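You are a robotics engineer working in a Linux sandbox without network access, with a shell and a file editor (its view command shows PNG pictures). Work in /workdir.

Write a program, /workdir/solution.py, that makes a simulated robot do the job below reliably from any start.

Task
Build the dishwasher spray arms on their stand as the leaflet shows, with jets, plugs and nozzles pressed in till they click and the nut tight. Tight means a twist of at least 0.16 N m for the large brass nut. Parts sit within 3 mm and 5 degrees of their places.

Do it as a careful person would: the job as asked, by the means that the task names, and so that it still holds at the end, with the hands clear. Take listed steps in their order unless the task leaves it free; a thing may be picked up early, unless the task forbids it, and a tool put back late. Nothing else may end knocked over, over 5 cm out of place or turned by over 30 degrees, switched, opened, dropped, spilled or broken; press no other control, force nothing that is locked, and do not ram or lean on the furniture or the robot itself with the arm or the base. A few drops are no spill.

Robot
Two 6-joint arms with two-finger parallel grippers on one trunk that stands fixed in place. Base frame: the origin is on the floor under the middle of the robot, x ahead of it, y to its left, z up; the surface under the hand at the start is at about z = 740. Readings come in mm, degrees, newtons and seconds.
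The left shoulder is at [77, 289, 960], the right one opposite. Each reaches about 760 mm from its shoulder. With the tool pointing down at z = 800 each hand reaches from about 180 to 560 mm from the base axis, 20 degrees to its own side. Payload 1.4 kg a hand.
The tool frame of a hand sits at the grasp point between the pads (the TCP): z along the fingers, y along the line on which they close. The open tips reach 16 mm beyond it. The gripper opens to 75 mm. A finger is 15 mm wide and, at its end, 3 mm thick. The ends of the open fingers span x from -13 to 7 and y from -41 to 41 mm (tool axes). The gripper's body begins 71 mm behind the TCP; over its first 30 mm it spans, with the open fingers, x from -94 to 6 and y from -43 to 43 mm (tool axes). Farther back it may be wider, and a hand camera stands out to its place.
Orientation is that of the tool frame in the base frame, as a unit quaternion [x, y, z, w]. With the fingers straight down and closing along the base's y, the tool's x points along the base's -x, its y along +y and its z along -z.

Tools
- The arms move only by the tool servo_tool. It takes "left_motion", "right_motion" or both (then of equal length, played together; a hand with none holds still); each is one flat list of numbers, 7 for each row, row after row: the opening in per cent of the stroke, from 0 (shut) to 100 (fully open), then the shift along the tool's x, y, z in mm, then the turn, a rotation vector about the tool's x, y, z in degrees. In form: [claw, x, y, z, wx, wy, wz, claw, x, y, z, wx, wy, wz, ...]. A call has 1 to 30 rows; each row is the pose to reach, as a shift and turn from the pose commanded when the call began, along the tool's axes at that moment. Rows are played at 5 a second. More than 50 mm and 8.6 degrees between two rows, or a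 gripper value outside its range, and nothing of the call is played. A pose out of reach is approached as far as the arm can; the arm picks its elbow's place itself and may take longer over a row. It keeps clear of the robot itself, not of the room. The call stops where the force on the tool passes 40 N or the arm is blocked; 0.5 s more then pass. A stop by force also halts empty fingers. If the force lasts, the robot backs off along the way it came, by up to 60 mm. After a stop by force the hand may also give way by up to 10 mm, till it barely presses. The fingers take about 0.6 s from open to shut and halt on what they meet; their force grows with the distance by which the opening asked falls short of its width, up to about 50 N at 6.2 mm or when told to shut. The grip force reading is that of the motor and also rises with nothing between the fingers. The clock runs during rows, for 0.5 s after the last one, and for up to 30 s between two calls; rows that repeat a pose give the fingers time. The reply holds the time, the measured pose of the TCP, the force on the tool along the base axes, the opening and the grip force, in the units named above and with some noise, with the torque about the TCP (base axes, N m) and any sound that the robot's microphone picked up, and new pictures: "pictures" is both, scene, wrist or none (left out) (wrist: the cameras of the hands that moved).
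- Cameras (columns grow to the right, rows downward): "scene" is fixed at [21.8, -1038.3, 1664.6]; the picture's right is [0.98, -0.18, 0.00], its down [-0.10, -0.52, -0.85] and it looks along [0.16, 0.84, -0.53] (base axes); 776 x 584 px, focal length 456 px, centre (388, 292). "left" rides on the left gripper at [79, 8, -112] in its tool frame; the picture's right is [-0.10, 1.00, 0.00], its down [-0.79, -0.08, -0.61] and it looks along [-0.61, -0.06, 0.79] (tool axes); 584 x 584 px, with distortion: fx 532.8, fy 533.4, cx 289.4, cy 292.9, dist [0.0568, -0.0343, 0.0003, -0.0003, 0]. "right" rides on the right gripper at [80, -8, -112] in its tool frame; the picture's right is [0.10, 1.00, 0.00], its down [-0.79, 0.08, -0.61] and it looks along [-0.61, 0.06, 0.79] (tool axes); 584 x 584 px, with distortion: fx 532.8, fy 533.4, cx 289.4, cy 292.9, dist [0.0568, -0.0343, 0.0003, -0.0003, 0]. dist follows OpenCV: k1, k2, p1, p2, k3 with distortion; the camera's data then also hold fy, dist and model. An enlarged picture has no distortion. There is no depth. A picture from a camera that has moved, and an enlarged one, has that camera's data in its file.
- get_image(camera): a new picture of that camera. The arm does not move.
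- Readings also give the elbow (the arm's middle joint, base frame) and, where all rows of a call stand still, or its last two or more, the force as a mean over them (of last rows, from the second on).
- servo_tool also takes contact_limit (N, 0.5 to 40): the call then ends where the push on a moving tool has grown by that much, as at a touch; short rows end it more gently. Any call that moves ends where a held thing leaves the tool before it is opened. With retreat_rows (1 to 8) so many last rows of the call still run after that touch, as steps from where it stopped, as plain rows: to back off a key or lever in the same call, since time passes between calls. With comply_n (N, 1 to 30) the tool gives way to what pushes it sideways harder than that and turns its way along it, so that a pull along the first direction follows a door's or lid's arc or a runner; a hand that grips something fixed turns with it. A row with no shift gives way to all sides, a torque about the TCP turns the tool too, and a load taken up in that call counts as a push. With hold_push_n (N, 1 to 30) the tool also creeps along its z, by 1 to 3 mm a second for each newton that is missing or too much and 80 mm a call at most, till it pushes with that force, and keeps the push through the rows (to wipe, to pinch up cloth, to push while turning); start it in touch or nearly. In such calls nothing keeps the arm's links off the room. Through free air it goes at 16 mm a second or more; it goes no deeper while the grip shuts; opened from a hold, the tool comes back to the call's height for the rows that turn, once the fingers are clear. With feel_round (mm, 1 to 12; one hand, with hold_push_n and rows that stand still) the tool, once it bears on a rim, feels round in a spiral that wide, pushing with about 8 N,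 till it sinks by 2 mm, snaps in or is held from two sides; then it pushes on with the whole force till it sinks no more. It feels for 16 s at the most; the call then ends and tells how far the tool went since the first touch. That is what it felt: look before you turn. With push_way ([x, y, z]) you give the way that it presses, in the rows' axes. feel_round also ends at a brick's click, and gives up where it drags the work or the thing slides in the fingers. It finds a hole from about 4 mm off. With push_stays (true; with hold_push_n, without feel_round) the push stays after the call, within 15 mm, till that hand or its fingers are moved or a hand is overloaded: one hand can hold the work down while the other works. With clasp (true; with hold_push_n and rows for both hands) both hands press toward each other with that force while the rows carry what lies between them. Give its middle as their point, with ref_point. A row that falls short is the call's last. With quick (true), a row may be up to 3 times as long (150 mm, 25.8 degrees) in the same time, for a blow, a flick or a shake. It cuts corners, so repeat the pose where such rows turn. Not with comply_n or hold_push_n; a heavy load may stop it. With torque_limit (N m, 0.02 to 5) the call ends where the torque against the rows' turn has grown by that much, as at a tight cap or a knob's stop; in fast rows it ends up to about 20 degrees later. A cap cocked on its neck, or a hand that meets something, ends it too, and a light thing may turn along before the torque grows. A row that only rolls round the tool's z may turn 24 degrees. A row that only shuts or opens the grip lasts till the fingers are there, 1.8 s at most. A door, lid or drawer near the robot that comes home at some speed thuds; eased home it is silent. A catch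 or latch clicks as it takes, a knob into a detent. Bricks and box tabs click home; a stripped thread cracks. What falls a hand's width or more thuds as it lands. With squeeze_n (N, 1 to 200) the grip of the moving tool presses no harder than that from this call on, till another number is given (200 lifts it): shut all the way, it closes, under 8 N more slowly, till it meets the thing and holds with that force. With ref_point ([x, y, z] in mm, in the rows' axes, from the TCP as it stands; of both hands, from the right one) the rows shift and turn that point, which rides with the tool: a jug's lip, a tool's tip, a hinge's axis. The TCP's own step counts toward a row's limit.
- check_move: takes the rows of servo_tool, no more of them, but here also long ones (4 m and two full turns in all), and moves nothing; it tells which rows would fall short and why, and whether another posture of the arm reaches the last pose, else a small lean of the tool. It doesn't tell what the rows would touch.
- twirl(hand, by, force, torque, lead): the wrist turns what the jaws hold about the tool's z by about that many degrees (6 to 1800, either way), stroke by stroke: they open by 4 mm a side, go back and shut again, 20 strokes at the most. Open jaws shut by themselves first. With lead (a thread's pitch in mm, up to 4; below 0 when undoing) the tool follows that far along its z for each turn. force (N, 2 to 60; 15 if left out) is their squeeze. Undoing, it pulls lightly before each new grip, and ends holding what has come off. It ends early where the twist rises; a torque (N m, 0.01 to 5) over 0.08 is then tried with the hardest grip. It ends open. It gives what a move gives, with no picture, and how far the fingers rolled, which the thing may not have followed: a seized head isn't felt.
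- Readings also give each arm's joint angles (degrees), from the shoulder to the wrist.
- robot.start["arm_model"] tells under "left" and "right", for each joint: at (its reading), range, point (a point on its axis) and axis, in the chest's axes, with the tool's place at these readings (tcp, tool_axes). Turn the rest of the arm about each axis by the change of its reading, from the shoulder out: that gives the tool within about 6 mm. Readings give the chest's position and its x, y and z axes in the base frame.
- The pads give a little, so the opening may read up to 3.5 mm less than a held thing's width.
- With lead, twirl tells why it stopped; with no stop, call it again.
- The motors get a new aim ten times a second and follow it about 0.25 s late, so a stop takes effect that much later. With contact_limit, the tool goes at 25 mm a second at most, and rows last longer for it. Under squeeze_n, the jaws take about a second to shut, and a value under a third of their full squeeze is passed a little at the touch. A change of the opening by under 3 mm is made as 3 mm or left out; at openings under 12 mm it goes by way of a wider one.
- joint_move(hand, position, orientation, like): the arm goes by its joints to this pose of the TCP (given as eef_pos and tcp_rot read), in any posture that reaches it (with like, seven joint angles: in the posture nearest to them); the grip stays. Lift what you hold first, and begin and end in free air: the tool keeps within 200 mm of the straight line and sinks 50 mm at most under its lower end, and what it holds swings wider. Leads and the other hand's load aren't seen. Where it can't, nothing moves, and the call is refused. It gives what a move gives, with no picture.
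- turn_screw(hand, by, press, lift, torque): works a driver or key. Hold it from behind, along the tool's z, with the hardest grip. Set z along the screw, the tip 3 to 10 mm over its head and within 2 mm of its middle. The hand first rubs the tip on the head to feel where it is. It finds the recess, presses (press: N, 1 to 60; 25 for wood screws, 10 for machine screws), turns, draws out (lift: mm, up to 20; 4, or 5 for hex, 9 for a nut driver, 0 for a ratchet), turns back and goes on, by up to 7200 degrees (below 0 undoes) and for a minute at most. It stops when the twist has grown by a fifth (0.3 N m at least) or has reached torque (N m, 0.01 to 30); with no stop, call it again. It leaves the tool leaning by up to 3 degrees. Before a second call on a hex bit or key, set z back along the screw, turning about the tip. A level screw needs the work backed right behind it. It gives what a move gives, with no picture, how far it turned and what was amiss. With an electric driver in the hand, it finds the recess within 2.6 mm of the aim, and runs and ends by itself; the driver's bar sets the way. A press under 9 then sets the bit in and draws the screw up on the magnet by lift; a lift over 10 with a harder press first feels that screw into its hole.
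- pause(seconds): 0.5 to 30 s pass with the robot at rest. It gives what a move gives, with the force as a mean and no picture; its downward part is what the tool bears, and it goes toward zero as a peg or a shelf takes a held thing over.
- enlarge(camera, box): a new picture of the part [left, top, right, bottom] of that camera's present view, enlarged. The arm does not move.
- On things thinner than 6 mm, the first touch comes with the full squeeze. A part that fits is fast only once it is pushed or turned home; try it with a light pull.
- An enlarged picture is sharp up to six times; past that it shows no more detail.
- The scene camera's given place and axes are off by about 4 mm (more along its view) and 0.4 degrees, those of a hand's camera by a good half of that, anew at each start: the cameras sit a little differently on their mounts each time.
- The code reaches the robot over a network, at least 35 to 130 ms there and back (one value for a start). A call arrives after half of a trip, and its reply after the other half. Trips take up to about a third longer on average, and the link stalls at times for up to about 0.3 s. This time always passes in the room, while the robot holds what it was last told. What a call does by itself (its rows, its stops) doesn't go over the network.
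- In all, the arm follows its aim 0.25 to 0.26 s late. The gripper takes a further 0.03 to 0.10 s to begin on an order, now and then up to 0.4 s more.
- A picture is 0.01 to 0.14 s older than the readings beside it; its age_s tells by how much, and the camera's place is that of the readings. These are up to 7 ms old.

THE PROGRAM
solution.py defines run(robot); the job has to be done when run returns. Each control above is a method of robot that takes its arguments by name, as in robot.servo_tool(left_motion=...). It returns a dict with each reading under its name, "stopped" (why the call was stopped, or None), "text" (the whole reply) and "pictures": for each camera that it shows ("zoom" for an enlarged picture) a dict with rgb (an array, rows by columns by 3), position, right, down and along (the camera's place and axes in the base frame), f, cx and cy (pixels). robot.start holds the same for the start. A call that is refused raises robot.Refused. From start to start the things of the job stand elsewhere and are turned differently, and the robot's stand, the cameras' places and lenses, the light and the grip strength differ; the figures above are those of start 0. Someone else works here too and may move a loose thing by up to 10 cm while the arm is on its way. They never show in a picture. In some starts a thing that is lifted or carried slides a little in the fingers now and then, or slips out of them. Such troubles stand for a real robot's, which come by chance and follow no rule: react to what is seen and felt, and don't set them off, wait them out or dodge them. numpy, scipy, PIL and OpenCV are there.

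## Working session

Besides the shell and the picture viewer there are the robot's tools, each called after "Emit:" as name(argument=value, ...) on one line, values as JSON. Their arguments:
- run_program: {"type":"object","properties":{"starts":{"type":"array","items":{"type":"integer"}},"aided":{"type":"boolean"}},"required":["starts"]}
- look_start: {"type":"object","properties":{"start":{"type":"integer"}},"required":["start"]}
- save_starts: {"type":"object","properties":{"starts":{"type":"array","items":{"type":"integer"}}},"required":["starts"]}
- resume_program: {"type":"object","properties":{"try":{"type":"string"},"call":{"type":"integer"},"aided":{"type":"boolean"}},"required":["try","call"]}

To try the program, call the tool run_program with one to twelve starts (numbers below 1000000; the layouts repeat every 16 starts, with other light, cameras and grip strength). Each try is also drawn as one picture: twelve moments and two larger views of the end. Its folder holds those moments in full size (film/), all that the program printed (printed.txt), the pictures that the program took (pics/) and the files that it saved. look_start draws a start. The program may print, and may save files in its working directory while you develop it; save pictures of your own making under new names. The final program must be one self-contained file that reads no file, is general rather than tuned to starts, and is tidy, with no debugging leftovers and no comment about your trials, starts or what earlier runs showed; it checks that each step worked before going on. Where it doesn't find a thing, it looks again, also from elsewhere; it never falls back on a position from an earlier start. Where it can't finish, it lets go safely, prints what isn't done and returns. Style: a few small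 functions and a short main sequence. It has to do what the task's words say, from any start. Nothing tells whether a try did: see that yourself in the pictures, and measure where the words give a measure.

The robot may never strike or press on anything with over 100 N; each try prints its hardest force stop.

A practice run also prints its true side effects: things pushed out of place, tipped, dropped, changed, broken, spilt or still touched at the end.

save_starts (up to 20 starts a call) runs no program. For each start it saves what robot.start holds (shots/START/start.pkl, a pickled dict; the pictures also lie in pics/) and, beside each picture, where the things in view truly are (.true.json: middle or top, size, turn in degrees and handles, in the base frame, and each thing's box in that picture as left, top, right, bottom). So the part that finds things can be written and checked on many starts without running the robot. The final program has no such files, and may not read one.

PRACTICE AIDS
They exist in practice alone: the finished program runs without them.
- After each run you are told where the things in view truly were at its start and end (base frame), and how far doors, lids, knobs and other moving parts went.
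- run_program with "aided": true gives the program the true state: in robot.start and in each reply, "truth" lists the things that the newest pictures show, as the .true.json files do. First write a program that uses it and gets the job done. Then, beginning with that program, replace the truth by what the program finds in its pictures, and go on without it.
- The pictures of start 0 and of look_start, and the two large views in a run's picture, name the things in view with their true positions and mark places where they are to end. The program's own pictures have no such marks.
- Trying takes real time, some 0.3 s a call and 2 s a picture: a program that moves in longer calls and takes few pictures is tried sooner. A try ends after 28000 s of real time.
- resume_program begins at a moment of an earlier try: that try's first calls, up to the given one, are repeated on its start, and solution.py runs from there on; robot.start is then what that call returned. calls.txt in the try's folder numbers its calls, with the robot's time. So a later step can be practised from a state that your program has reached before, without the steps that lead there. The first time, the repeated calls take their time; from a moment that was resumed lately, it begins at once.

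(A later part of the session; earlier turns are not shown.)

```bash
cd /workdir; cat src/i_build.py
```

```text
# ---------------------------------------------------------------- threading things on the spindle

SEATS = (45, 61, 87, 110, 123, 135.5)       # the middles of what is on the spindle, over the table
ALL_ROUND = np.arange(0, 360, 10) * DEG


def move_stand(bench, place):
    """Takes note of where the stand, with all that is on it, has been seen."""
    stand = bench.stand
    shift = pose(flat(place - stand.place))
    for thing in [stand] + bench.built:
        thing.T = shift @ thing.T


def find_stand(bench):
    """Looks for the stand and the arms on it from above, in case that they have moved."""
    for aside in (0.6, -0.6, 1.3, -1.3):
        view = bench.sight(bench.stand.place + UP * 35, 350, aside)
        for thing in bench.built:
            view.hide(thing.shape, thing.T, 3)
        T, score = max(find_fixture([view], STAND, TABLE, lambda points: norm(points - bench.stand.place) < 160),
                       fit([view], STAND, bench.stand.T, near(bench.stand.T, (8, 8, 0.1), (0.1, 0.1, 3)), (5, 2.5, 1.5)), key=best_fit)
        note('find stand', score)  #D
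        if score > 0.2:
            move_stand(bench, T[:3, 3])
            view.unmask()
            return find_angles(bench, view)
    raise Trouble("the stand was not found")


def draw_nearer(bench):
    """Slides the stand a little toward the robot if it stands at the very end of the arms' reach."""
    stand, toward, grip = bench.stand, heading(np.pi), np.array([-2.0, 0.0, 5.0])
    hand = min(bench.hands, key=lambda hand: norm(stand.place - hand.base))
    way = min(norm((stand.place - hand.base)[:2]) - 582, 38 - norm(stand.place - bench.home))
    others = bench.loose(REST, JET_BOARD, NOZZLE_BOARD, *PARTS)
    while way > 8 and any(thing.top_at(stand.place + toward * way + circle(82, 0, count=90)).any() for thing in others):
        way -= 4
    if way <= 8:
        return
    bench.travel(hand, hand.solve(placed(leaning(bearing(stand.place - hand.base), 48 * DEG), grip, stand.place + UP * 64)), 45)
    hand.grip(0, 200)
    start = hand.where(grip)
    for force in np.arange(3, 24, 1.5):
        if abs(hand.opening - 13) < 4 and (left := way - (hand.where(grip) - start) @ toward) > 2:
            hand.push(grip, toward * force, min(left, 12))
            note('draw', force, hand.where(grip) - start, hand.reply[hand.name + '_wrist_force'], hand.opening)  #D
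    move_stand(bench, stand.place + toward * ((hand.where(grip) - start) @ toward))
    hand.grip(45)
    hand.withdraw()
    find_stand(bench)
    note('drawn', way, stand.place - bench.home); tr('stand')  #D


def spindle_end(bench, hand):
    """Where the foot of the spindle is, by its upper end as seen past the thing in the hand."""
    start, bodies = bench.stand.T, SPINDLE.bodies
    shown = np.vstack([carry(start, block(19, 19, 100, 152)), hand.where(hand.load.place + block(18, 18, -18, 18))])
    view = refit_load(hand, hand.close_up(shown))
    if bench.built:
        last = bench.built[-1].shape
        collar = last.bodies[last.is_arm] + UP * SEATS[len(bench.built) - 1]
        bodies = [collar, bodies[0].clip((-9, -9, collar[:, 2].max()), None), *bodies[1:]]
    shape = Shape("spindle", None, bodies, SPINDLE.rims)
    T, score = seek(view, shape, start, 10, near(start, (3, 3, 3), (0.2, 0.2, 0.2)))
    note('spindle', T[:3, 3], T[:3, 3] - bench.stand.place, score, 'load', hand.where(hand.load.place) - T[:3, 3], (hand.pose() @ hand.load.T)[:2, 2] / DEG); show(view, view.load, (shape, T), text='spindle %.2f' % score)  #D
    if score < 0.33:
        raise Trouble("the spindle is not where it was")
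    return carry(T, UP * 140) - UP * 140


def over_spindle(bench, shape, leans, seat):
    """Holds a thing beside the spindle's end. Gives the hand, its azimuth and the foot of the spindle."""
    clear = 152 - shape.bottom
    goal = Goal(pose(bench.stand.place + UP * seat), leans, ALL_ROUND, np.linspace(2, clear + 3 - seat, 5))
    hand, tool = fetch(bench, shape, goal)
    azimuth = bearing(tool[:3, 1]) - np.pi / 2
    asides = [heading(azimuth + side) * (shape.width / 2 + 14) for side in (np.pi / 2, -np.pi / 2)]
    aside = min(asides, key=lambda aside: norm(goal.T[:3, 3] + aside - hand.base))
    bench.travel(hand, hand.solve(upright(hand.load.T, bench.stand.place + UP * clear + aside, azimuth)))
    return hand, azimuth, spindle_end(bench, hand)


def seated(view, shape, T):
    """The pose of a thing that should sit here on the spindle; None if the picture does not show it."""
    found, score = seek(view, shape, T, 8, near(T, (3, 3, 3), (2, 2, 3)))
    note('seated', (found - T)[:3, 3], found[:3, 2], score); show(view, (shape, found), text='seated %.2f' % score); tr(shape.name[-4:] + '|stand')  #D
    return frame(T[:3, 3], UP, found[:3, 0]) if score > 0.3 and abs(found[2, 3] - T[2, 3]) < 6 else None


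def thread(bench, shape):
    """Slides a ring, the spacer or a spray arm down the spindle."""
    seat = SEATS[len(bench.built)]
    leans = {lean: abs(lean - 35) / 25 for lean in range(25, 46 if shape.is_arm else 51, 5)}
    hand, azimuth, foot = over_spindle(bench, shape, leans, seat)

    def tool(height):
        return upright(hand.load.T, foot + UP * height, azimuth)

    hand.glide(tool(152 - shape.bottom), pace=8)
    hand.settle(tool(149 - shape.bottom), hand.load.place, 1.2, UP, 2.5, tries=4)
    hand.glide(tool(entered := max(120 - shape.bottom, seat + 1)), pace=5)
    miss = hand.where(hand.load.place) - foot - UP * entered
    note('entered', miss, hand.reply[hand.name + '_wrist_force'])  #D
    if miss[2] > 17 or norm(miss[:2]) > 9:
        hand.slide(UP * 35)
        raise Trouble(f"the {shape.name} does not go on the spindle")
    foot += flat(miss) * (norm(miss[:2]) > 2)
    with contextlib.suppress(Stopped):      # from here on it can only slide down to its seat
        hand.glide(tool(seat + 1), pace=7)
    note('down', hand.where(hand.load.place) - foot, hand.reply[hand.name + '_wrist_force'])  #D
    T = frame(bench.stand.place + UP * seat, UP, release(hand).T[:3, 0])
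    found = seated(hand.close_up(carry(T, block(60 if shape.is_arm else 26, 26, -26, 26))), shape, T)
    if found is None and (found := seated(bench.sight(T[:3, 3], 260, 0), shape, T)) is None:
        raise Trouble(f"the {shape.name} does not sit in its place")
    bench.built.append(Thing(shape, found))
    bench.things.append(bench.built[-1])


# ---------------------------------------------------------------- turning the spray arms

def find_angles(bench, view):
    """Measures which way the spray arms point, the upper one first."""
    for arm in bench.arms()[::-1]:
        starts = [pose(arm.place) @ turn(2, bearing(arm.T[:3, 0]) + angle * DEG) for angle in range(-88, 92, 4)]
        starts = sorted(starts, key=lambda T: clearness(view, arm.shape, T, 4))[-3:]
        T, score = max((fit([view], arm.shape, T, near(T, (1.5, 1.5, 0.5), (0.7, 0.7, 3)), (5, 3, 1.5, 1)) for T in starts), key=best_fit)
        note('angle', arm.shape.name, bearing(T[:3, 0]) / DEG, (T - arm.T)[:3, 3], score); show(view, (arm.shape, T), text='angle %.2f' % score)  #D
        if sum(colours_shown(view, arm.shape, T @ turn(2, np.pi))) > sum(colours_shown(view, arm.shape, T)) + 0.6:
            T = T @ turn(2, np.pi)
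        note('colours', np.array(colours_shown(view, arm.shape, T)), np.array(colours_shown(view, arm.shape, T @ turn(2, np.pi))))  #D
        if score > 0.25:
            arm.T = frame(arm.place, UP, T[:3, 0])
        elif arm is bench.arms()[-1]:
            raise Trouble(f"the {arm.shape.name} was not seen on the stand")
        view.hide(arm.shape, arm.T, 2)


def pushes(bench, arm, start, angle):
    """The ways to push an arm round by an angle with the shut fingertips: (cost, hand, path)."""
    way, level = np.sign(angle), arm.place + UP * (arm.shape.top - 12)
    after = Thing(arm.shape, arm.T @ turn(2, angle))
    for hand, end, lean, aside in itertools.product([hand for hand in bench.hands if not hand.load], (0, np.pi), (20, 45), (-40, 0, 40)):
        axes = leaning(bearing(arm.place - hand.base) + aside * DEG, lean * DEG)

        def posture(turned, height=0):
            return hand.solve(placed(axes, PINCH + (0, 0, 3), level + heading(start + end + turned) * 90 + UP * height), 3 * DEG)

        def lag(thing, turned, gap, heights):
            """How far behind the bar the fingertips are when they have this gap to it."""
            room = Room([bench.table, thing], hand, 0)
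            for behind in np.arange(8, 40, 1.5) * DEG:
                path = [posture(turned - way * behind, height) for height in heights]
                if all(q is not None for q in path) and room.clearance(*path) > gap:
                    return behind
            return np.nan

        if any(posture(turned) is None for turned in (-way * 0.4, angle - way * 0.25)):
            continue
        first, last = -way * lag(arm, 0, 7, (0, 15, 30)), angle - way * lag(after, angle, 0, (0,))
        if np.isnan(first + last):
            continue
        path = [posture(first, height) for height in (45, 30, 18, 8)]
        path += [posture(turned) for turned in np.linspace(first, last, int(abs(last - first) / (5 * DEG)) + 3)]
        path += [posture(last - way * 0.1, height) for height in (0, 15, 30, 45)]
        if all(q is not None for q in path):
            gap = Room([thing for thing in bench.things if thing is not arm], hand, 0).clearance(*path[::2])
            if gap > 3:
                yield max(hand.strain(q) for q in path) + np.exp(-gap / 6) + 3 * abs(angle - last) + abs(hand.q - path[0]).max() / 3, hand, path


def swing(bench, arm, target, within):
    """Pushes a spray arm round till it points this way."""
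    for _ in range(8):
        now = bearing(arm.T[:3, 0])
        angle = (target - now + np.pi) % (2 * np.pi) - np.pi
        note('swing', now / DEG, target / DEG)  #D
        if abs(angle) < within:
            return
        steps = [np.clip(angle, -most * DEG, most * DEG) for most in (110, 70, 40, 20)]
        for step in dict.fromkeys(steps + [-np.sign(angle) * most * DEG for most in (110, 70)]):
            if ways := list(pushes(bench, arm, now, step)):
                break
        else:
            raise Trouble(f"the {arm.shape.name} cannot be turned")
        _, hand, path = min(ways, key=cheapest)
        bench.travel(hand, path[0], 0)
        arm.T = arm.T @ turn(2, step)
        hand.follow(path[1:-4] + path[-5:-4] * 2 + path[-4:])
        find_angles(bench, bench.sight(arm.place, 300, 0))
    raise Trouble(f"the {arm.shape.name} does not turn as it should")


def line_up(bench):
    """Turns the rinse arm till it lies along the wash arm."""
    find_angles(bench, bench.sight(bench.arms()[1].place, 300, 0))
    for _ in range(4):
        lower, upper = (bearing(arm.T[:3, 0]) for arm in bench.arms())
        note('line up', half_turn(lower - upper) / DEG); tr('arm$')  #D
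        if abs(half_turn(lower - upper)) < 3.5 * DEG:
            return
        swing(bench, bench.arms()[1], upper + half_turn(lower - upper), 3 * DEG)
    raise Trouble("the spray arms are not in line")


# ---------------------------------------------------------------- jets, plugs and nozzles

def tilted(arm, T, hole):
    """The turn by which a bar, loose on the spindle, gives way to a push at this hole."""
    return twist([0, 0, 0, *np.cross(UP, T[:3, 0]) * np.sign(hole[0]) * 0.88 / arm.shape.top])


def hole_goal(arm, hole, shape):
    across = bearing(arm.T[:3, 1]) + np.r_[-45:46:15, 135:226:15] * DEG
    leans = {-46: 0, -52: 0.3} | ({-22: 0, -34: 0} if shape is PLUG else {})
    return Goal(pose(carry(arm.T, hole) + UP * 7) @ tilted(arm, arm.T, hole), leans, across, (0, 14, 32))


def next_hole(bench, arm, shape):
    """Chooses the hole that is filled next; turns the arm first if that pays."""
    holes = [hole for hole, part in arm.shape.holes if part is shape]
    holder = bench.holder()
    side = holder.side if holder else np.sign(np.median([thing.place[1] for thing in bench.search(shape)]))

    def costs(T):
        now, arm.T = arm.T, T
        planners = [Planner(bench, shape, hole_goal(arm, hole, shape)._replace(leans={-46: 0})) for hole in holes]
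        arm.T = now
        return [min([7] + [cost + (3 if holder else 1.5) * (hand.side != side) for (hand, _), cost in planner.onward.items()])
                for planner in planners]

    if min(now := costs(arm.T)) > 1.2:
        turns = {angle: costs(arm.T @ turn(2, angle * DEG)) for angle in range(-165, 181, 15) if angle}
        angle = min(turns, key=lambda angle: min(turns[angle]) + np.mean(turns[angle]) / 2 + abs(angle) / 300)
        note('holes', np.array(now), angle, np.array(turns[angle]))  #D
        if min(turns[angle]) < min(now) - 0.8:
            swing(bench, arm, bearing(arm.T[:3, 0]) + angle * DEG, 7 * DEG)
            now = costs(arm.T)
    note('holes', np.array(now))  #D
    return holes[np.argmin(now)]


def measure(hand, arm, hole, level, spread):
    """Measures the held part and the bar, whose height is known to this spread, in one picture. Gives the bar's pose."""
    view = refit_load(hand, hand.close_up(carry(level, hole + block(46 if arm.shape.colour is None else 66, 18, 0, 20))))
    fits = []
    for angle in (0, 7, -7, 14, -14, 22, -22, 30, -30):
        start = level @ turn(2, angle * DEG)
        fits.append(seek(view, arm.shape, start, 8, near(start, (0.6, 0.6, spread), (0.1, 0.1, 0.75), start[:3, :3])))
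        if fits[-1][1] > 0.5:
            break
    T, score = max(fits, key=best_fit)
    rel = inverse(T) @ hand.pose() @ hand.load.T; note('measure', carry(rel, UP * hand.load.shape.bottom) - hole, rel[:2, 2] / DEG, (T - arm.T)[:3, 3], round(bearing(T[:3, 0]) / DEG, 1), len(fits), score); show(view, view.load, (arm.shape, T), text='aim %.2f' % score)  #D
    if score < 0.38:
        raise Trouble(f"the {arm.shape.name} is not where it was")
    arm.T = frame(arm.place, UP, T[:3, 0])
    return frame(T[:3, 3], UP, T[:3, 0])


def aim(hand, arm, hole, azimuth):
    """Brings the stem's tip just over the hole, tilted as the bar will tilt. Gives the tip and the hole's mouth."""
    level = arm.T
    for attempt in range(9):
        level = measure(hand, arm, hole, level, 0.05 if attempt else 1)
        tip, mouth = carry(hand.load.T, UP * hand.load.shape.bottom), carry(level, hole)
        axes, slope = tilted(arm, level, hole) @ upright(hand.load.T, mouth, azimuth), hand.arc(tip) / hand.arc(tip)[2]
        off = hand.where(tip) - mouth - UP
        landing = norm((off - slope * off[2])[:2])
        note('landing', landing, off[2])  #D
        if landing < 0.45 + 0.04 * attempt and off[2] < 6:
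            return tip, mouth
        if off[2] > 9:
            hand.glide(placed(axes, tip, mouth + UP + slope * 5))
            hand.settle(placed(axes, tip, mouth + UP + slope * 4.5), tip, 0.7, unit(slope), 1.2, 0.8 * DEG, tries=3)
        else:
            hand.settle(placed(axes, tip, mouth + UP + slope * 3), tip, 0.3, unit(slope), 1.2, 1.2 * DEG, tries=4)
    raise Trouble(f"the {hand.load.shape.name} cannot be brought over its hole")


def press(hand, tip, mouth, give):
    """Presses harder and harder, while the bar gives way by about so much. Tells whether there was a click."""
    hand.sounds = ""
    hand.sink(tip, (hand.where(tip) - mouth)[2] + 3 + give)
    for force in (7, 13, 17, 21):
        if "snap" in hand.sounds or (mouth - hand.where(tip))[2] > 21 + force:
            break
        with contextlib.suppress(Stopped):
            hand.push(tip, -UP * force)
        note('push', force, hand.where(tip) - mouth, hand.reply[hand.name + '_wrist_force'], hand.opening)  #D
    if "snap" not in hand.sounds: show(hand.close_up(mouth + block(40, 40, -10, 20)), text='no snap')  #D
    hand.push(tip, -UP, rows=2)
    return "snap" in hand.sounds


def press_in(bench, shape):
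    """Puts one jet, plug or nozzle into the upper arm and presses it till it clicks."""
    arm = bench.arms()[-1]
    hole = next_hole(bench, arm, shape)
    hand, tool = fetch(bench, shape, hole_goal(arm, hole, shape))
    azimuth = bearing(tool[:3, 1]) - np.pi / 2
    bench.travel(hand, hand.solve(pose(UP * 24 - heading(azimuth) * 4) @ tool, -2 * DEG))
    for _ in range(2):
        tip, mouth = aim(hand, arm, hole, azimuth)
        if press(hand, tip, mouth, abs(hole[0]) * 0.88 / arm.shape.top):
            release(hand, 5)
            arm.shape = filled(arm.shape, hole, shape)
            return
        for height in (-3, 22):     # held upright, the stem comes out without taking the bar along
            hand.glide(placed(upright(hand.load.T, mouth, azimuth), tip, mouth + UP * height), pace=6)
    hand.load.badly_held = True
    raise Trouble(f"a {shape.name} does not click in")


# ---------------------------------------------------------------- the nut

NUT_GRIP = np.array([3.0, 0.0, 14.0])
PITCH = 1.25


def set_nut(bench):
    """Sets the nut on the end of the spindle."""
    hand, azimuth, foot = over_spindle(bench, NUT, {lean: abs(lean - 35) / 25 for lean in range(25, 56, 5)}, 144)
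    middle = hand.load.place
    hand.glide(upright(hand.load.T, foot + UP * 159, azimuth), pace=8)
    for _ in range(3):
        foot, arc = spindle_end(bench, hand), hand.arc(middle)
        for attempt in range(2):
            hover = upright(hand.load.T, foot + UP * 151.5 + arc / arc[2] * 4, azimuth)
            hand.settle(hover, hand.load.place, 0.4, arc, 1.2, tries=5)
            foot = foot if attempt else spindle_end(bench, hand)
        hand.sink(middle, 11)
        refit_load(hand)
        note('nut down', hand.where(hand.load.place) - foot)  #D
        if hand.where(hand.load.place)[2] - foot[2] < 148.5:
            nut = release(hand, 14)
            nut.T = pose(bench.stand.place + UP * 144.2)
            bench.things.append(nut)
            return bench.built.append(nut)
        hand.glide(upright(hand.load.T, foot + UP * 158, azimuth), pace=6)
    raise Trouble("the nut does not go on the thread")


def measure_nut(bench, hand, middle):
    """Where the nut is, and the gap between it and the ring."""
    view = hand.close_up(middle + block(24, 24, -26, 14))
    T, sure = max((fit([view], NUT, pose(middle + UP * rise), near(pose(middle), (4, 4, 3), (0.5, 0.5, 0.5)), (4, 2, 1, 0.6, 0.4, 0.3))
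                   for rise in (0, -3, 3)), key=best_fit)
    view.hide(NUT, T, 0.6)
    under = pose(T[:3, 3] + UP * (123 + TABLE - middle[2]))
    S, score = max((fit([view], RING, up(under, rise), near(under, (0.4, 0.4, 4), (0.2, 0.2, 0.2)), (2, 1, 0.6, 0.4, 0.3))
                    for rise in (0, -2, 2)), key=best_fit)
    note('nut', T[:3, 3], T[2, 3] - S[2, 3] - 12.5, sure, score, [(x['centre'], x['yaw']) for x in truth('nut')]); show(view, (NUT, T), (RING, S), text='nut')  #D
    if sure < 0.3:
        raise Trouble("the nut is not on the spindle")
    return T[:3, 3], T[2, 3] - S[2, 3] - 12.5


def widest_stroke(bench, middle):
    """The hand, the lean and the azimuths of the longest turn about the nut."""
    ways = []
    for hand, lean in itertools.product(bench.hands, np.arange(30, 61, 5) * DEG):
        room, run = Room([thing for thing in bench.things if thing is not bench.built[-1]], hand, 46), []
        for azimuth in bearing(middle - hand.base) + np.arange(-110, 111, 5) * DEG:
            q = hand.solve(placed(leaning(azimuth, lean), NUT_GRIP, middle), 6 * DEG)
            run = run + [azimuth] if q is not None and hand.strain(q) < 1.5 and room.clearance(q) > 2 else []
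            ways.append((abs(lean - 35 * DEG) / (2 * DEG) - min(len(run), 30), hand, lean, run))
    return min(ways, key=cheapest)[1:]


def tighten(bench):
    """Screws the nut down, stroke by stroke, till it resists with well over the twist that is asked."""
    nut = bench.built[-1]
    hand, lean, azimuths = widest_stroke(bench, bench.stand.place + UP * 136)
    note('stroke', hand.name, lean / DEG, len(azimuths) * 5)  #D
    if len(azimuths) < 6:
        raise Trouble("the nut is out of reach")

    def tool(azimuth):
        return placed(leaning(azimuth, lean), NUT_GRIP, middle + UP)

    middle, halfway = nut.place, len(azimuths) // 2
    bench.travel(hand, hand.solve(up(tool(azimuths[halfway]), 22)), 46)
    middle, _ = measure_nut(bench, hand, middle)
    hand.glide(tool(azimuths[halfway]), pace=7)
    hand.follow([hand.solve(tool(azimuth), -3 * DEG) for azimuth in azimuths[halfway:]])
    advance = PITCH * (azimuths[-1] - azimuths[0]) / (2 * np.pi)
    for stroke in range(int(18 / advance)):
        if stroke % 3 == 0:
            middle, gap = measure_nut(bench, hand, middle)
            nut.T = pose(bench.stand.place + UP * (SEATS[-1] + gap))
            hand.settle(tool(azimuths[-1]), NUT_GRIP, 1.5, tries=1)
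        hand.grip(0, 25, 6)
        try:
            hand.follow([hand.solve(tool(azimuth), -3 * DEG) for azimuth in azimuths[-2::-1]], **({"torque_limit": 0.25} if gap < 1.5 else {}))
            tight = False
        except Stopped:
            tight = gap < 1.5
        note('stroke', stroke, gap, hand.opening, hand.reply[hand.name + '_moment'], hand.sounds)  #D
        hand.grip(46, 200, 3)
        if tight and measure_nut(bench, hand, middle)[1] < 0.7:
            return hand.withdraw()
        middle, gap = middle - UP * min(advance, max(gap, 0)), gap - advance
        now = azimuths[0] + (bearing(hand.pose()[:3, 1]) - np.pi / 2 - azimuths[0] + 1) % (2 * np.pi) - 1
        hand.follow([hand.solve(tool(azimuth), -3 * DEG) for azimuth in azimuths if azimuth > now or azimuth == azimuths[-1]])
    raise Trouble("the nut does not get tight")
```

```bash
cd /workdir; cat src/b_view.py src/c_fit.py
```

```text
# ---------------------------------------------------------------- pictures

FINGER = np.array([(x, y, z) for x, z, thick in ((7, 14, 3.5), (-4.5, 15, 3.5), (7, -15, 9), (-35, -15, 9))
                   for y in (0, thick)])
FINGER_ROOT = np.array([(x, y, z) for x, z, thick in ((7, -15, 9), (-35, -15, 9), (7, -60, 27), (-80, -60, 27))
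                        for y in (0, thick)])
PALM = np.array([(x, y, z) for x in (8, -94) for y in (-90, 90) for z in (-62, -75)])


class View:
    """A picture of a hand's camera, without distortion, and the pose that it was taken from."""

    def __init__(self, hand, picture):
        self.hand, self.opening = hand, hand.opening
        self.rgb = np.ascontiguousarray(picture["rgb"])
        self.focal = np.array([picture["f"], picture.get("fy", picture["f"])])
        self.centre = np.array([picture["cx"], picture["cy"]]) - 0.5
        if "dist" in picture:
            K = np.vstack([np.column_stack([np.diag(self.focal), self.centre]), UP])
            maps = cv2.initUndistortRectifyMap(K, np.array(picture["dist"], float), None, K, self.rgb.shape[1::-1], 5)
            self.rgb = cv2.remap(self.rgb, *maps, cv2.INTER_LINEAR, borderMode=cv2.BORDER_REPLICATE)
        self.smooth = cv2.GaussianBlur(np.float32(self.rgb), (0, 0), 0.8)
        axes = (camera_pose(picture) @ inverse(hand.given_mount))[:3, :3]      # finer than the joints' readings
        read = joints_for(hand.origin, pose(hand.reply[hand.name + "_eef_pos"], axes))
        hand.read = hand.read if read is None else read
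        self.read = hand.read + hand.bend(hand.read, hand.slack)
        self.locate()
        self.unmask()

    def unmask(self, margin=2.5):
        """Marks all of the picture as free but for the hand and what it holds."""
        self.free = np.ones(self.rgb.shape[:2], np.uint8)
        for part, side in itertools.product((FINGER, FINGER_ROOT, PALM), (-1, 1)):
            self.fill(self.free, carry(self.tool, (part + (0, self.opening / 2, 0)) * (1, side, 1)), 0)
        if load := self.hand.load:
            self.hide(load.shape, self.tool @ load.T, margin)

    def locate(self):
        self.tool = self.hand.pose(self.read + self.hand.offsets)
        self.camera = self.tool @ self.hand.mount
        self.eye = self.camera[:3, 3]

    def pixels(self, points):
        local = (points - self.eye) @ self.camera[:3, :3]
        return local[..., :2] / np.maximum(local[..., 2:], 1) * self.focal + self.centre

    def rays(self, pixels):
        xy = (np.asarray(pixels, float) - self.centre) / self.focal
        return unit(np.concatenate([xy, np.ones_like(xy[..., :1])], -1) @ self.camera[:3, :3].T)

    def on_plane(self, pixels, height, normal=UP):
        rays = self.rays(pixels)
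        return self.eye + rays * ((height - self.eye @ normal) / (rays @ normal))[..., None]

    def scale(self, point):
        """Pixels to the millimetre at this point."""
        return self.focal[0] / max((point - self.eye) @ self.camera[:3, 2], 1)

    def trimmed(self, T, points):
        """Points of a long thing, drawn in along its x axis where they would lie behind the camera."""
        slope = T[:3, 0] @ self.camera[:3, 2]
        lacking = np.maximum(30 - (carry(T, points) - self.eye) @ self.camera[:3, 2], 0)
        return points + np.outer(lacking, (1 / slope, 0, 0)) if abs(slope) > 0.3 else points

    def fill(self, image, points, value):
        hull = cv2.convexHull((np.clip(self.pixels(points), -30000, 30000) * 8).astype(np.int32))
        cv2.fillConvexPoly(image, hull, value, shift=3)

    def disc(self, point, radius):
        centre = tuple(int(c) for c in self.pixels(point))
        return cv2.circle(np.zeros_like(self.free), centre, int(self.scale(point) * radius), 1, -1) > 0

    def hide(self, shape, T, margin):
        for body in shape.bodies:
            self.fill(self.free, carry(T, self.trimmed(T, body + unit(body - body.mean(0)) * margin)), 0)

    def shows(self, points):
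        return sample(self.free, self.pixels(points), cv2.INTER_NEAREST) > 0


def sample(image, pixels, mode=cv2.INTER_LINEAR):
    """The image's values at an array of pixel positions; zero outside the image."""
    shape = pixels.shape[:-1]
    grid = np.float32(pixels).reshape(-1, shape[-1] if shape else 1, 2)
    return cv2.remap(image, grid, None, mode).reshape(shape + image.shape[2:])


# ---------------------------------------------------------------- calibration

FINGER_EDGE = np.array([(7, 16.6, -35), (7, 7.74, -13.8), (7, 3.07, 12.7), (7, 2.5, 13.7), (7, 0, 12.87),
                        (-4.53, 0, 13.11), (-26.5, 0, -15)]) + (0, 36.9, 0)      # the outline of an open finger


def fingertips(views):
    """Where the fingertips are in the camera's frame, by their dark outline in pictures with different backgrounds."""
    view, grey = views[0], np.median([view.smooth.mean(2) for view in views], axis=0).astype(np.float32)
    edge = np.vstack([np.linspace(*ends, endpoint=False) for ends in zip(FINGER_EDGE, FINGER_EDGE[1:], (12, 14, 2, 2, 8, 12))])
    edges = [carry(view.tool, edge * (1, side, 1)) for side in (-1, 1)]
    outward = np.vstack([unit(np.gradient(view.pixels(edge), axis=0) @ [[0, 1], [-1, 0]]) * side for edge, side in zip(edges, (-1, 1))])
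    shift, steps = np.zeros(3), np.array(list(itertools.product(range(-14, 15), range(-14, 15), range(-30, 31, 3))))
    for step in (0.5, 0.12):
        shifts = shift + steps * step
        pixels = view.pixels(np.vstack(edges) + (shifts @ view.camera[:3, :3].T)[:, None])
        outside, inside = (sample(grey, pixels + outward * (0.6 + 2 * step) * way) for way in (1, -1))
        contrast = np.maximum(outside - inside, 0)
        shift = shifts[np.argmax(np.mean(contrast / (contrast + 30), axis=1))]
    return carry(inverse(view.hand.mount), TIP) + shift


def shared_features(views):
    """For pairs of pictures, the pixels at which they show the same spots of one flat thing."""
    sift, pairs = cv2.SIFT_create(1200), []
    found = [sift.detectAndCompute(view.rgb, cv2.erode(view.free, np.ones((15, 15)))) for view in views]
    for i, j in itertools.combinations(range(len(views)), 2):
        if min(len(found[i][0]), len(found[j][0])) < 30:
            continue
        matches = [a for a, b in cv2.BFMatcher().knnMatch(found[i][1], found[j][1], 2) if a.distance < 0.75 * b.distance]
        if len(matches) >= 25:
            a = np.array([found[i][0][m.queryIdx].pt for m in matches]) - 0.25
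            b = np.array([found[j][0][m.trainIdx].pt for m in matches]) - 0.25
            good = np.nonzero(cv2.findHomography(a, b, cv2.RANSAC, 1.2)[1].ravel())[0]
            if len(good) >= 25:
                good = good[::len(good) // 25]
                pairs.append((views[i], a[good], views[j], b[good]))
    return pairs


def calibrate(hands, views):
    """Fits the joints' offsets and the cameras' mounts to pictures of the leaflet.

    Gives the leaflet's plane (distance, normal) and the spots seen on it; None if too little of it shows.
    """
    tips = [fingertips([view for view in views if view.hand is hand]) for hand in hands]
    pairs = shared_features(views)
    if any(sum(hand in (a.hand, b.hand) for a, _, b, _ in pairs) < 4 for hand in hands):
        return None
    spread = np.r_[np.array([0.3, 0.3, 0.45, 2.8, 1.3, 2.3]) * DEG, 1.7, 1.6, 3.4, np.array([0.17, 0.12, 0.1]) * DEG, 1, 2, 1]
    middles = [joints_for(hand.origin, pose((430, 220 * hand.side, 800)) @ leaning(0, 0)) for hand in hands]

    def plane(x):
        normal = (turn(2, x[1] * 0.1) @ turn(1, 0.5 + x[0] * 0.1))[:3, 0]
        return normal @ (760, 100, 850) + x[2] * 50, normal

    def errors(x):
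        out = [x[3:]]
        for hand, values, q, seen in zip(hands, x[3:].reshape(-1, 15) * spread, middles, tips):
            hand.offsets, hand.mount = values[:6], hand.given_mount @ twist(values[6:12])
            drift = hand.pose(q + hand.offsets + hand.bend(q, 0)) - hand.pose(q)
            hand.base = hand.origin - drift[:3, 3] + (1, 0, 1) + values[12:]
            out.append((carry(inverse(hand.mount), TIP) - seen) / (0.12, 0.12, 0.4))
        for view in views:
            view.locate()
        weight = np.sqrt(2.5 / len(pairs))
        return np.concatenate(out + [weight * (b.pixels(a.on_plane(at_a, *plane(x))) - at_b).ravel()
                                     for a, at_a, b, at_b in pairs])

    x = solve_squares(errors, np.zeros(3 + 15 * len(hands)), 10)
    pairs = [(a, at_a, b, at_b) for a, at_a, b, at_b in pairs
             if np.median(norm(b.pixels(a.on_plane(at_a, *plane(x))) - at_b)) < 12]
    x = solve_squares(errors, x, 2)
    return plane(x), np.vstack([a.on_plane(at_a, *plane(x)) for a, at_a, _, _ in pairs])
# ---------------------------------------------------------------- things in pictures

def circle(radius, height, x=0.0, count=36):
    angles = np.arange(count) * 2 * np.pi / count
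    return np.column_stack([x + radius * np.cos(angles), radius * np.sin(angles), np.full(count, float(height))])


def turned(*profile):
    return np.vstack([circle(radius, height) for radius, height in profile])


def block(x, y, low, high, middle=0.0):
    return np.array(list(itertools.product((-x, x), (middle - y, middle + y), (low, high))), float)


def solid(body):
    """A body as a box or a cylinder: (inverse pose, half sizes, radius of the upright edges)."""
    low, high = body.min(0), body.max(0)
    rounding = 0 if len(body) == 8 else (high - low)[0] / 2
    return pose(-(low + high) / 2), (high - low) / 2 - (rounding, rounding, 0), rounding


class Shape:
    """A thing's looks: convex bodies, of which the first `coloured` have its colour, and rims.

    A rim is a loop of points, whether it faces up or down, and "hole" if it is darker inside.
    """

    def __init__(self, name, colour, bodies, rims=(), coloured=9, width=None, holes=(), inserts=(), weight=0.0):
        self.name, self.colour, self.bodies, self.rims = name, colour, bodies, list(rims)
        self.holes, self.inserts, self.is_arm = holes, inserts, bool(holes or inserts)
        self.coloured, self.weight = coloured if colour else 0, weight
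        self.cloud = np.vstack(bodies)
        self.radius = norm(self.cloud[:, :2]).max()
        self.bottom, self.top = np.sort(np.vstack(bodies[:2])[:, 2])[[0, -1]]      # leaving out what is pressed in
        self.width = width or 2 * self.radius
        self.solids = [solid(body) for body in bodies]


COLOURS = {"blue": (218, 26, 0.2), "red": (4, 12, 0.3), "warm": (42, 26, 0.42), "yellow": (52, 18, 0.36),
           "orange": (26, 20, 0.3), "brass": (48, 17, 0.3), "green": (128, 36, 0.13), "teal": (185, 28, 0.12)}


def tint(rgb, colour):
    """How well pixels match a colour (hue, its tolerance, least saturation), from 0 to 1."""
    hue, tolerance, least = COLOURS[colour]
    hsv = cv2.cvtColor(np.float32(rgb) + 2, cv2.COLOR_RGB2HSV)
    off = abs((hsv[..., 0] - hue + 180) % 360 - 180)
    saturation = hsv[..., 1] * hsv[..., 2] / (hsv[..., 2] + 8)
    return np.clip(0.5 + np.minimum((saturation / least - 1) * 2, (1 - off / tolerance) * 2), 0, 1)


def edge_points(view, shape, T):
    """Points (in the thing's frame) of the edges that should show, their outward normals, and their kinds."""
    hulls = [body[cv2.convexHull(np.float32(view.pixels(carry(T, body))), returnPoints=False).ravel()]
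             for body in (view.trimmed(T, body) for body in shape.bodies)]
    eye, scale = carry(inverse(T), view.eye), view.scale(T[:3, 3])
    loops = [(hull, 0, "outline" if i < shape.coloured else "any") for i, hull in enumerate(hulls)]
    loops += [rim for rim in shape.rims if rim[1] * unit(eye - rim[0].mean(0))[2] > 0.12]
    points, normals, kinds = [], [], []
    for loop, facing, kind in loops:
        loop = view.trimmed(T, np.vstack([loop, loop[:1]]))
        corners = view.pixels(carry(T, loop))
        sides = np.diff(corners, axis=0)
        way = np.r_[0, np.cumsum(norm(sides))]
        stops = np.linspace(0, way[-1], int(np.clip(way[-1] / max(scale, 3), 10, 900)), endpoint=False) + 1e-3
        spots = np.column_stack([np.interp(stops, way, c) for c in loop.T])
        pixels = view.pixels(carry(T, spots))
        outward = unit(sides[np.searchsorted(way, stops) - 1] @ [[0, -1], [1, 0]])
        outward *= np.sign(np.sum(outward * (pixels - pixels.mean(0))))
        shown = np.nonzero(sample(view.free, pixels, cv2.INTER_NEAREST))[0]
        spots, pixels, outward = (values[shown[::len(shown) // 120 + 1]] for values in (spots, pixels, outward))
        seen = np.ones(len(spots), bool)
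        for hull, body in zip(hulls, shape.bodies):
            above = (body[:, 2].min() + body[:, 2].max()) / 2 - loop[:, 2].mean()
            if len(spots) and (facing * above > 0 if facing else above > -11):
                polygon = np.float32(view.pixels(carry(T, hull)))
                seen &= [cv2.pointPolygonTest(polygon, tuple(p), False) < 0 for p in pixels + outward * (1 + 0.2 * scale)]
        points.append(spots[seen])
        normals.append(outward[seen])
        kinds += [kind] * seen.sum()
    return np.vstack(points), np.vstack(normals), np.array(kinds)


def find_edges(view, pixels, normals, kinds, colour, reach, least):
    """How far off along its normal each edge really is, and how clear it is (nan where it is hidden)."""
    step = max(reach / 12, 0.5)
    offsets = np.arange(-15, 16) * step
    grid = pixels[:, None] + normals[:, None] * offsets[:, None]
    along = normals[:, None, ::-1] * (1, -1) * max(step, 1)
    strip = np.mean([sample(view.smooth, grid + along * k) for k in (-2, -1, 0, 1, 2)], axis=0)
    free = sample(view.free, grid, cv2.INTER_NEAREST) > 0
    slope = (strip[:, 4:] + strip[:, 3:-1] - strip[:, 1:-3] - strip[:, :-4]) / 2
    strength = norm(slope)
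    gate = np.where((kinds == "hole")[:, None], slope.sum(2) > 0, 1.0)
    if colour:
        match = np.pad(tint(strip, colour), ((0, 0), (2, 2)), "edge")
        gate = np.where((kinds == "outline")[:, None], np.clip(match[:, :-8] - match[:, 8:], least, 1), gate)
    peak = (strength[:, 1:-1] >= strength[:, :-2]) & (strength[:, 1:-1] > strength[:, 2:])
    clear = (gate * strength / (strength + 25))[:, 1:-1] * peak * (free[:, :-6] & free[:, 6:])
    index = np.argmax(clear * np.exp(-0.7 * (offsets[3:-3] / reach) ** 2), axis=1)
    rows = np.arange(len(index))
    a, b, c = (strength[rows, index + k] for k in range(3))
    shift = offsets[3:-3][index] + step * np.clip(0.5 * (c - a) / np.maximum(2 * b - a - c, 1e-6), -0.5, 0.5)
    return shift, np.where(free[:, 12] & free[:, 18], clear[rows, index], np.nan)


def clearness(view, shape, T, reach):
    """How clearly there are edges within this reach of where a pose puts them."""
    points, normals, kinds = edge_points(view, shape, T)
    if len(points) < 8:
        return 0
    _, clear = find_edges(view, view.pixels(carry(T, points)), normals, kinds, shape.colour, reach * view.scale(T[:3, 3]), 0)
    return np.nansum(clear) / (np.isfinite(clear).sum() + 30)


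def fit(views, shape, T, prior, reaches=(3, 2, 1, 0.6, 0.4)):
    """Moves a pose till the thing's edges lie on those of the pictures.

    `prior` gives further errors for a pose. Returns the pose and the share of the edges that were found.
    """
    score = 0
    for reach in reaches:
        found = []
        for view in views:
            points, normals, kinds = edge_points(view, shape, T)
            if len(points) < 8:
                return T, 0.0
            pixels, scale = view.pixels(carry(T, points)), view.scale(T[:3, 3])
            shift, clear = find_edges(view, pixels, normals, kinds, shape.colour, max(reach * scale, 2),
                                      0.6 if reach < 1 else 0.25 if reach < 2 else 0)
            use = clear > 0.15
            noise = np.hypot(0.2 * reach * scale, 0.5)
            found.append((view, points[use], normals[use] / noise, (pixels + normals * shift[:, None])[use],
                          clear[use], np.isfinite(clear).sum()))

        def misses(T):
            return np.concatenate([np.sum((view.pixels(carry(T, points)) - pixels) * normals, 1)
                                   for view, points, normals, pixels, _, _ in found])

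        clear = np.concatenate([f[4] for f in found])
        if len(clear) < 8:
            return T, 0.0
        for robust in (0.2, 1, 1):
            weights = np.sqrt(clear / (1 + robust * misses(T) ** 2))
            errors = np.array([np.r_[misses(S) * weights, prior(S)] for S in [T] + [T @ nudge for nudge in NUDGES]])
            J = (errors[1:] - errors[0]).T / 1e-3
            T = T @ twist(-np.linalg.solve(J.T @ J + np.diag([0.01] * 3 + [1] * 3), J.T @ errors[0]))
        score = np.sum(np.minimum(clear * 2.5, 1) * np.exp(-0.25 * misses(T) ** 2)) / max(sum(f[5] for f in found), 25)
    return T, score


def seek(view, shape, T, reach, prior):
    """Like fit, but first tries all shifts across the line of sight, up to this reach."""
    points, normals, _ = edge_points(view, shape, T)
    if len(points) < 8:
        return T, 0.0
    step, steps = reach / 24, np.arange(-24, 25)
    axes = frame(view.eye, T[:3, 3] - view.eye)[:3, :2]
    shifts = np.dstack(np.meshgrid(steps, steps)).reshape(-1, 2) * step @ axes.T
    pixels = view.pixels(carry(T, points) + shifts[:, None])
    blur = max(step * view.scale(T[:3, 3]) * 0.8, 1)
    image = cv2.GaussianBlur(view.smooth, (0, 0), blur) * blur / 3
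    across, down = (sample(cv2.Sobel(image, -1, *order), pixels) for order in ((1, 0), (0, 1)))
    a, b = normals[:, :1], normals[:, 1:]
    strength = np.maximum(norm(across * a + down * b) - norm(down * a - across * b), 0) * sample(view.free, pixels, cv2.INTER_NEAREST)
    total = np.float32(np.mean(strength / (strength + 14), axis=1)).reshape(len(steps), -1)
    peaks = (total * (total == cv2.dilate(total, np.ones((5, 5))))).ravel()
    fits = [fit([view], shape, pose(shifts[i]) @ T, prior, (max(3 * step, 1.2), 1, 0.6, 0.4, 0.3))
            for i in np.argsort(-peaks)[:3] if peaks[i] >= 0.75 * peaks.max()]
    return max(fits, key=best_fit)


def near(T0, shift, tilt, axes=np.eye(3)):
    """A prior that keeps a pose near T0, with these spreads (mm, degrees) along the given axes."""
    def errors(T):
        R = T[:3, :3] @ T0[:3, :3].T
        spin = np.array([R[2, 1] - R[1, 2], R[0, 2] - R[2, 0], R[1, 0] - R[0, 1]]) / 2
        return np.r_[(T[:3, 3] - T0[:3, 3]) @ axes / shift, spin @ axes / DEG / tilt]
    return errors


def colour_mask(view, colour):
    return (tint(view.smooth, colour) > 0.5) & (view.free > 0)


def recognise(view, shape, point):
    """The pose of a small part that lies about here, whichever way up, and how well it fits."""
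    if not shape.colour:
        starts = [pose(point) @ turn(axis, tilt * DEG) for axis, tilt in ((0, 0), (0, 18), (0, -18), (1, 18), (1, -18))]
        T, score = max((fit([view], shape, T, near(T, (5, 5, 4), (9, 9, 9))) for T in starts), key=best_fit)
        mouth, face = (np.median(sample(view.smooth, view.pixels(carry(T, circle(*at))))) for at in ((8.05, 4.5), (13, 5)))
        return T, score * (mouth > 0.68 * face)     # an arm's hub has a wider bore than a ring
    small, free = (cv2.resize(np.float32(image), None, None, 0.25, 0.25, cv2.INTER_AREA) for image in (view.smooth, view.free))
    colour = tint(small, shape.colour) * np.clip(small.max(2) / 60 - 0.6, 0, 1) * free
    reach = int((shape.radius + 14) * view.scale(point) / 4)

    def contrast(T, window):
        """How much more colour there is within the outline than around it, at best, and the pose for that."""
        inside = np.zeros((2 * reach + 1,) * 2, np.float32)
        for body in shape.bodies:
            corners = (view.pixels(carry(T, body)) - view.pixels(T[:3, 3])) / 4 + reach
            cv2.fillConvexPoly(inside, cv2.convexHull(np.int32(corners * 8)), 1, shift=3)
        around = cv2.dilate(inside, np.ones((9, 9))) - inside
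        answer = cv2.filter2D(colour, -1, inside / inside.sum() - 0.8 * around / around.sum(), borderType=cv2.BORDER_CONSTANT)
        _, best, _, pixel = cv2.minMaxLoc(answer * view.disc(T[:3, 3], window)[2::4, 2::4])
        return pose(view.on_plane(np.array(pixel) * 4 + 1.5, T[2, 3]), T[:3, :3]), max(best, 0)

    starts = [contrast(pose(point) @ turn(2, yaw * DEG) @ turn(1, tilt * DEG), 18)
              for tilt, yaws in ((0, [0]), (180, [0]), (90, range(0, 360, 24)), (60, range(0, 360, 40))) for yaw in yaws]
    starts = [T for T, answer in starts[:2] + sorted(starts[2:], key=best_fit)[-5:] if answer > 0.25]
    priors = [near(T, (3, 3, 3), (15, 15, 15)) for T in starts]
    rough = [(*fit([view], shape, T, prior, (2, 1.4, 1)), prior) for T, prior in zip(starts, priors)]
    fits = [fit([view], shape, T, prior, (1, 0.6, 0.4)) for T, _, prior in sorted(rough, key=best_fit)[-3:]]
    fits = [(T, score * contrast(T, 0.6)[1] ** 0.5 * (0.8 if shape is NUT and T[2, 2] < 0 else 1)) for T, score in fits]
    return max(fits, key=best_fit, default=(pose(point), 0))


def best_fit(found):
    return found[1]


NUDGES = [twist(v) for v in np.eye(6) * 1e-3]


def push_fit(name, colour, head, stem, length, mark):
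    bodies = [turned((head, -6), (head, 4), (head - 1.5, 6)),
              turned((stem, -6), (stem, -4.7 - length), (stem - 1, -6 - length))]
    rims = [(circle(head - 1.48, 6), 1, "any"), (circle(head, -6), -1, "any"), (circle(stem - 1, -6 - length), -1, "any")]
    return Shape(name, colour, bodies, rims + [(circle(mark, 6.2), 1, "any")] * (mark > 0))


def sleeve(name, colour, radius, half):
    body = turned((radius - 0.4, -half), (radius, 0.4 - half), (radius, half - 0.4), (radius - 0.4, half))
    rims = [(circle(r, way * z), way, "any") for r, z in ((7.45, half - 0.72), (radius - 0.3, half)) for way in (-1, 1)]
    return Shape(name, colour, [body], rims)


def spray_arm(name, colour, length, width, half, hub, weight, holes):
    """Holes are (place along the bar, radius, the part that belongs there)."""
    holes = [(way * x, radius, part) for x, radius, part in holes for way in (-1, 1)]
    face = half - 4
    rims = [(circle(radius, face, x), 1, "hole") for x, radius, _ in holes]
    rims += [(circle(hub, half), 1, "any"), (circle(9, half), 1, "hole"),
             (block(length / 2, width / 2, face, face)[[0, 2, 6, 4]], 1, "any")]
    bodies = [block(length / 2, width / 2, -half, face), turned((hub, -half), (hub, half))]
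    return Shape(name, colour, bodies, rims, 1, 2 * hub, [(np.array([x, 0, face]), part) for x, _, part in holes], weight=weight)


def filled(arm, hole, part):
    """The looks of a spray arm with one more part in it."""
    rims = [(loop + hole + UP * 6, 1, kind) for loop, facing, kind in part.rims if facing > 0]
    return Shape(arm.name, arm.colour, arm.bodies + [part.bodies[0] + hole + UP * 6], arm.rims + rims, 1, arm.width,
                 [entry for entry in arm.holes if entry[0][0] != hole[0]], [*arm.inserts, (hole, part)])


def colours_shown(view, arm, T):
    """For each part in a spray arm, how much of its top shows in its colour where this pose puts it."""
    tops = [(view.pixels(carry(T, hole + circle(part.radius - 3, 12))), part.colour) for hole, part in arm.inserts]
    return [tint(sample(view.smooth, pixels[None]), colour).mean() for pixels, colour in tops]


def board(name, bars):
    """Bars are (place across the board, length, the holes' radius, the holes' places)."""
    rims = [(circle(radius, 20, x) + (0, y, 0), 1, "hole") for y, _, radius, places in bars for x in places]
    bodies = [block(100, 95, 0, 8)] + [block(length / 2, 12, 8, 20, y) for y, length, _, _ in bars]
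    return Shape(name, None, bodies, rims + [(body[[1, 3, 7, 5]], 1, "any") for body in bodies])


JET = push_fit("blue jet", "blue", 7.99, 4, 9, 2.98)
PLUG = push_fit("red plug", "red", 10.99, 6, 9, 0)
NOZZLE = push_fit("yellow nozzle", "yellow", 7.03, 3, 8, 1.5)
SPACER = sleeve("orange spacer", "orange", 13.97, 15)
RING = sleeve("white ring", None, 17.97, 5)
NUT = Shape("brass nut", "brass", [turned((15.6, -3.45), (15.6, 7.5)), turned((11.45, -7.5), (11.45, -3.45))],
            [(circle(5.32, 7.5), 1, "hole"), (circle(15.5, 7.5), 1, "any")], width=32)
SPINDLE = Shape("spindle", None, [turned((6.93, 40), (6.93, 127.2)), turned((6.93, 127.2), (4.5, 129.6)),
                                  turned((3.8, 129.6), (3.8, 144), (3, 145))], [(circle(3, 145), 1, "any")])
STAND = Shape("stand", "teal", [turned((77.7, 0), (77.7, 12), (75.7, 14)), turned((20, 20), (20, 40)), *SPINDLE.bodies],
              [(circle(20, 40), 1, "any"), (circle(26, 14.5), 1, "any")], 1)
WASH_ARM = spray_arm("steel wash arm", None, 300, 34, 11, 20, 2.3,
                     [(42, 4.5, JET), (74, 4.5, JET), (106, 4.5, JET), (136, 6.5, PLUG)])
RINSE_ARM = spray_arm("green rinse arm", "green", 270, 21.85, 8, 16, 0.6, [(60, 3.6, NOZZLE), (120, 3.6, NOZZLE)])
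JET_BOARD = board("jet board", [(-59, 82, 6.8, (-25, 25)), (1, 122, 4.8, (-45, 0, 45)), (61, 122, 4.8, (-45, 0, 45))])
NOZZLE_BOARD = board("nozzle board", [(61, 166, 3.7, (-67.5, -22.5, 22.5, 67.5))])
REST = Shape("arm rest", None, [block(155, 50, 0, 8)] + [block(3, 48, 8, 14) + (x, 0, 0) for x in (-90, 90)])
PUSH_FITS = (JET, PLUG, NOZZLE)
PARTS = (*PUSH_FITS, SPACER, NUT, RING)
```

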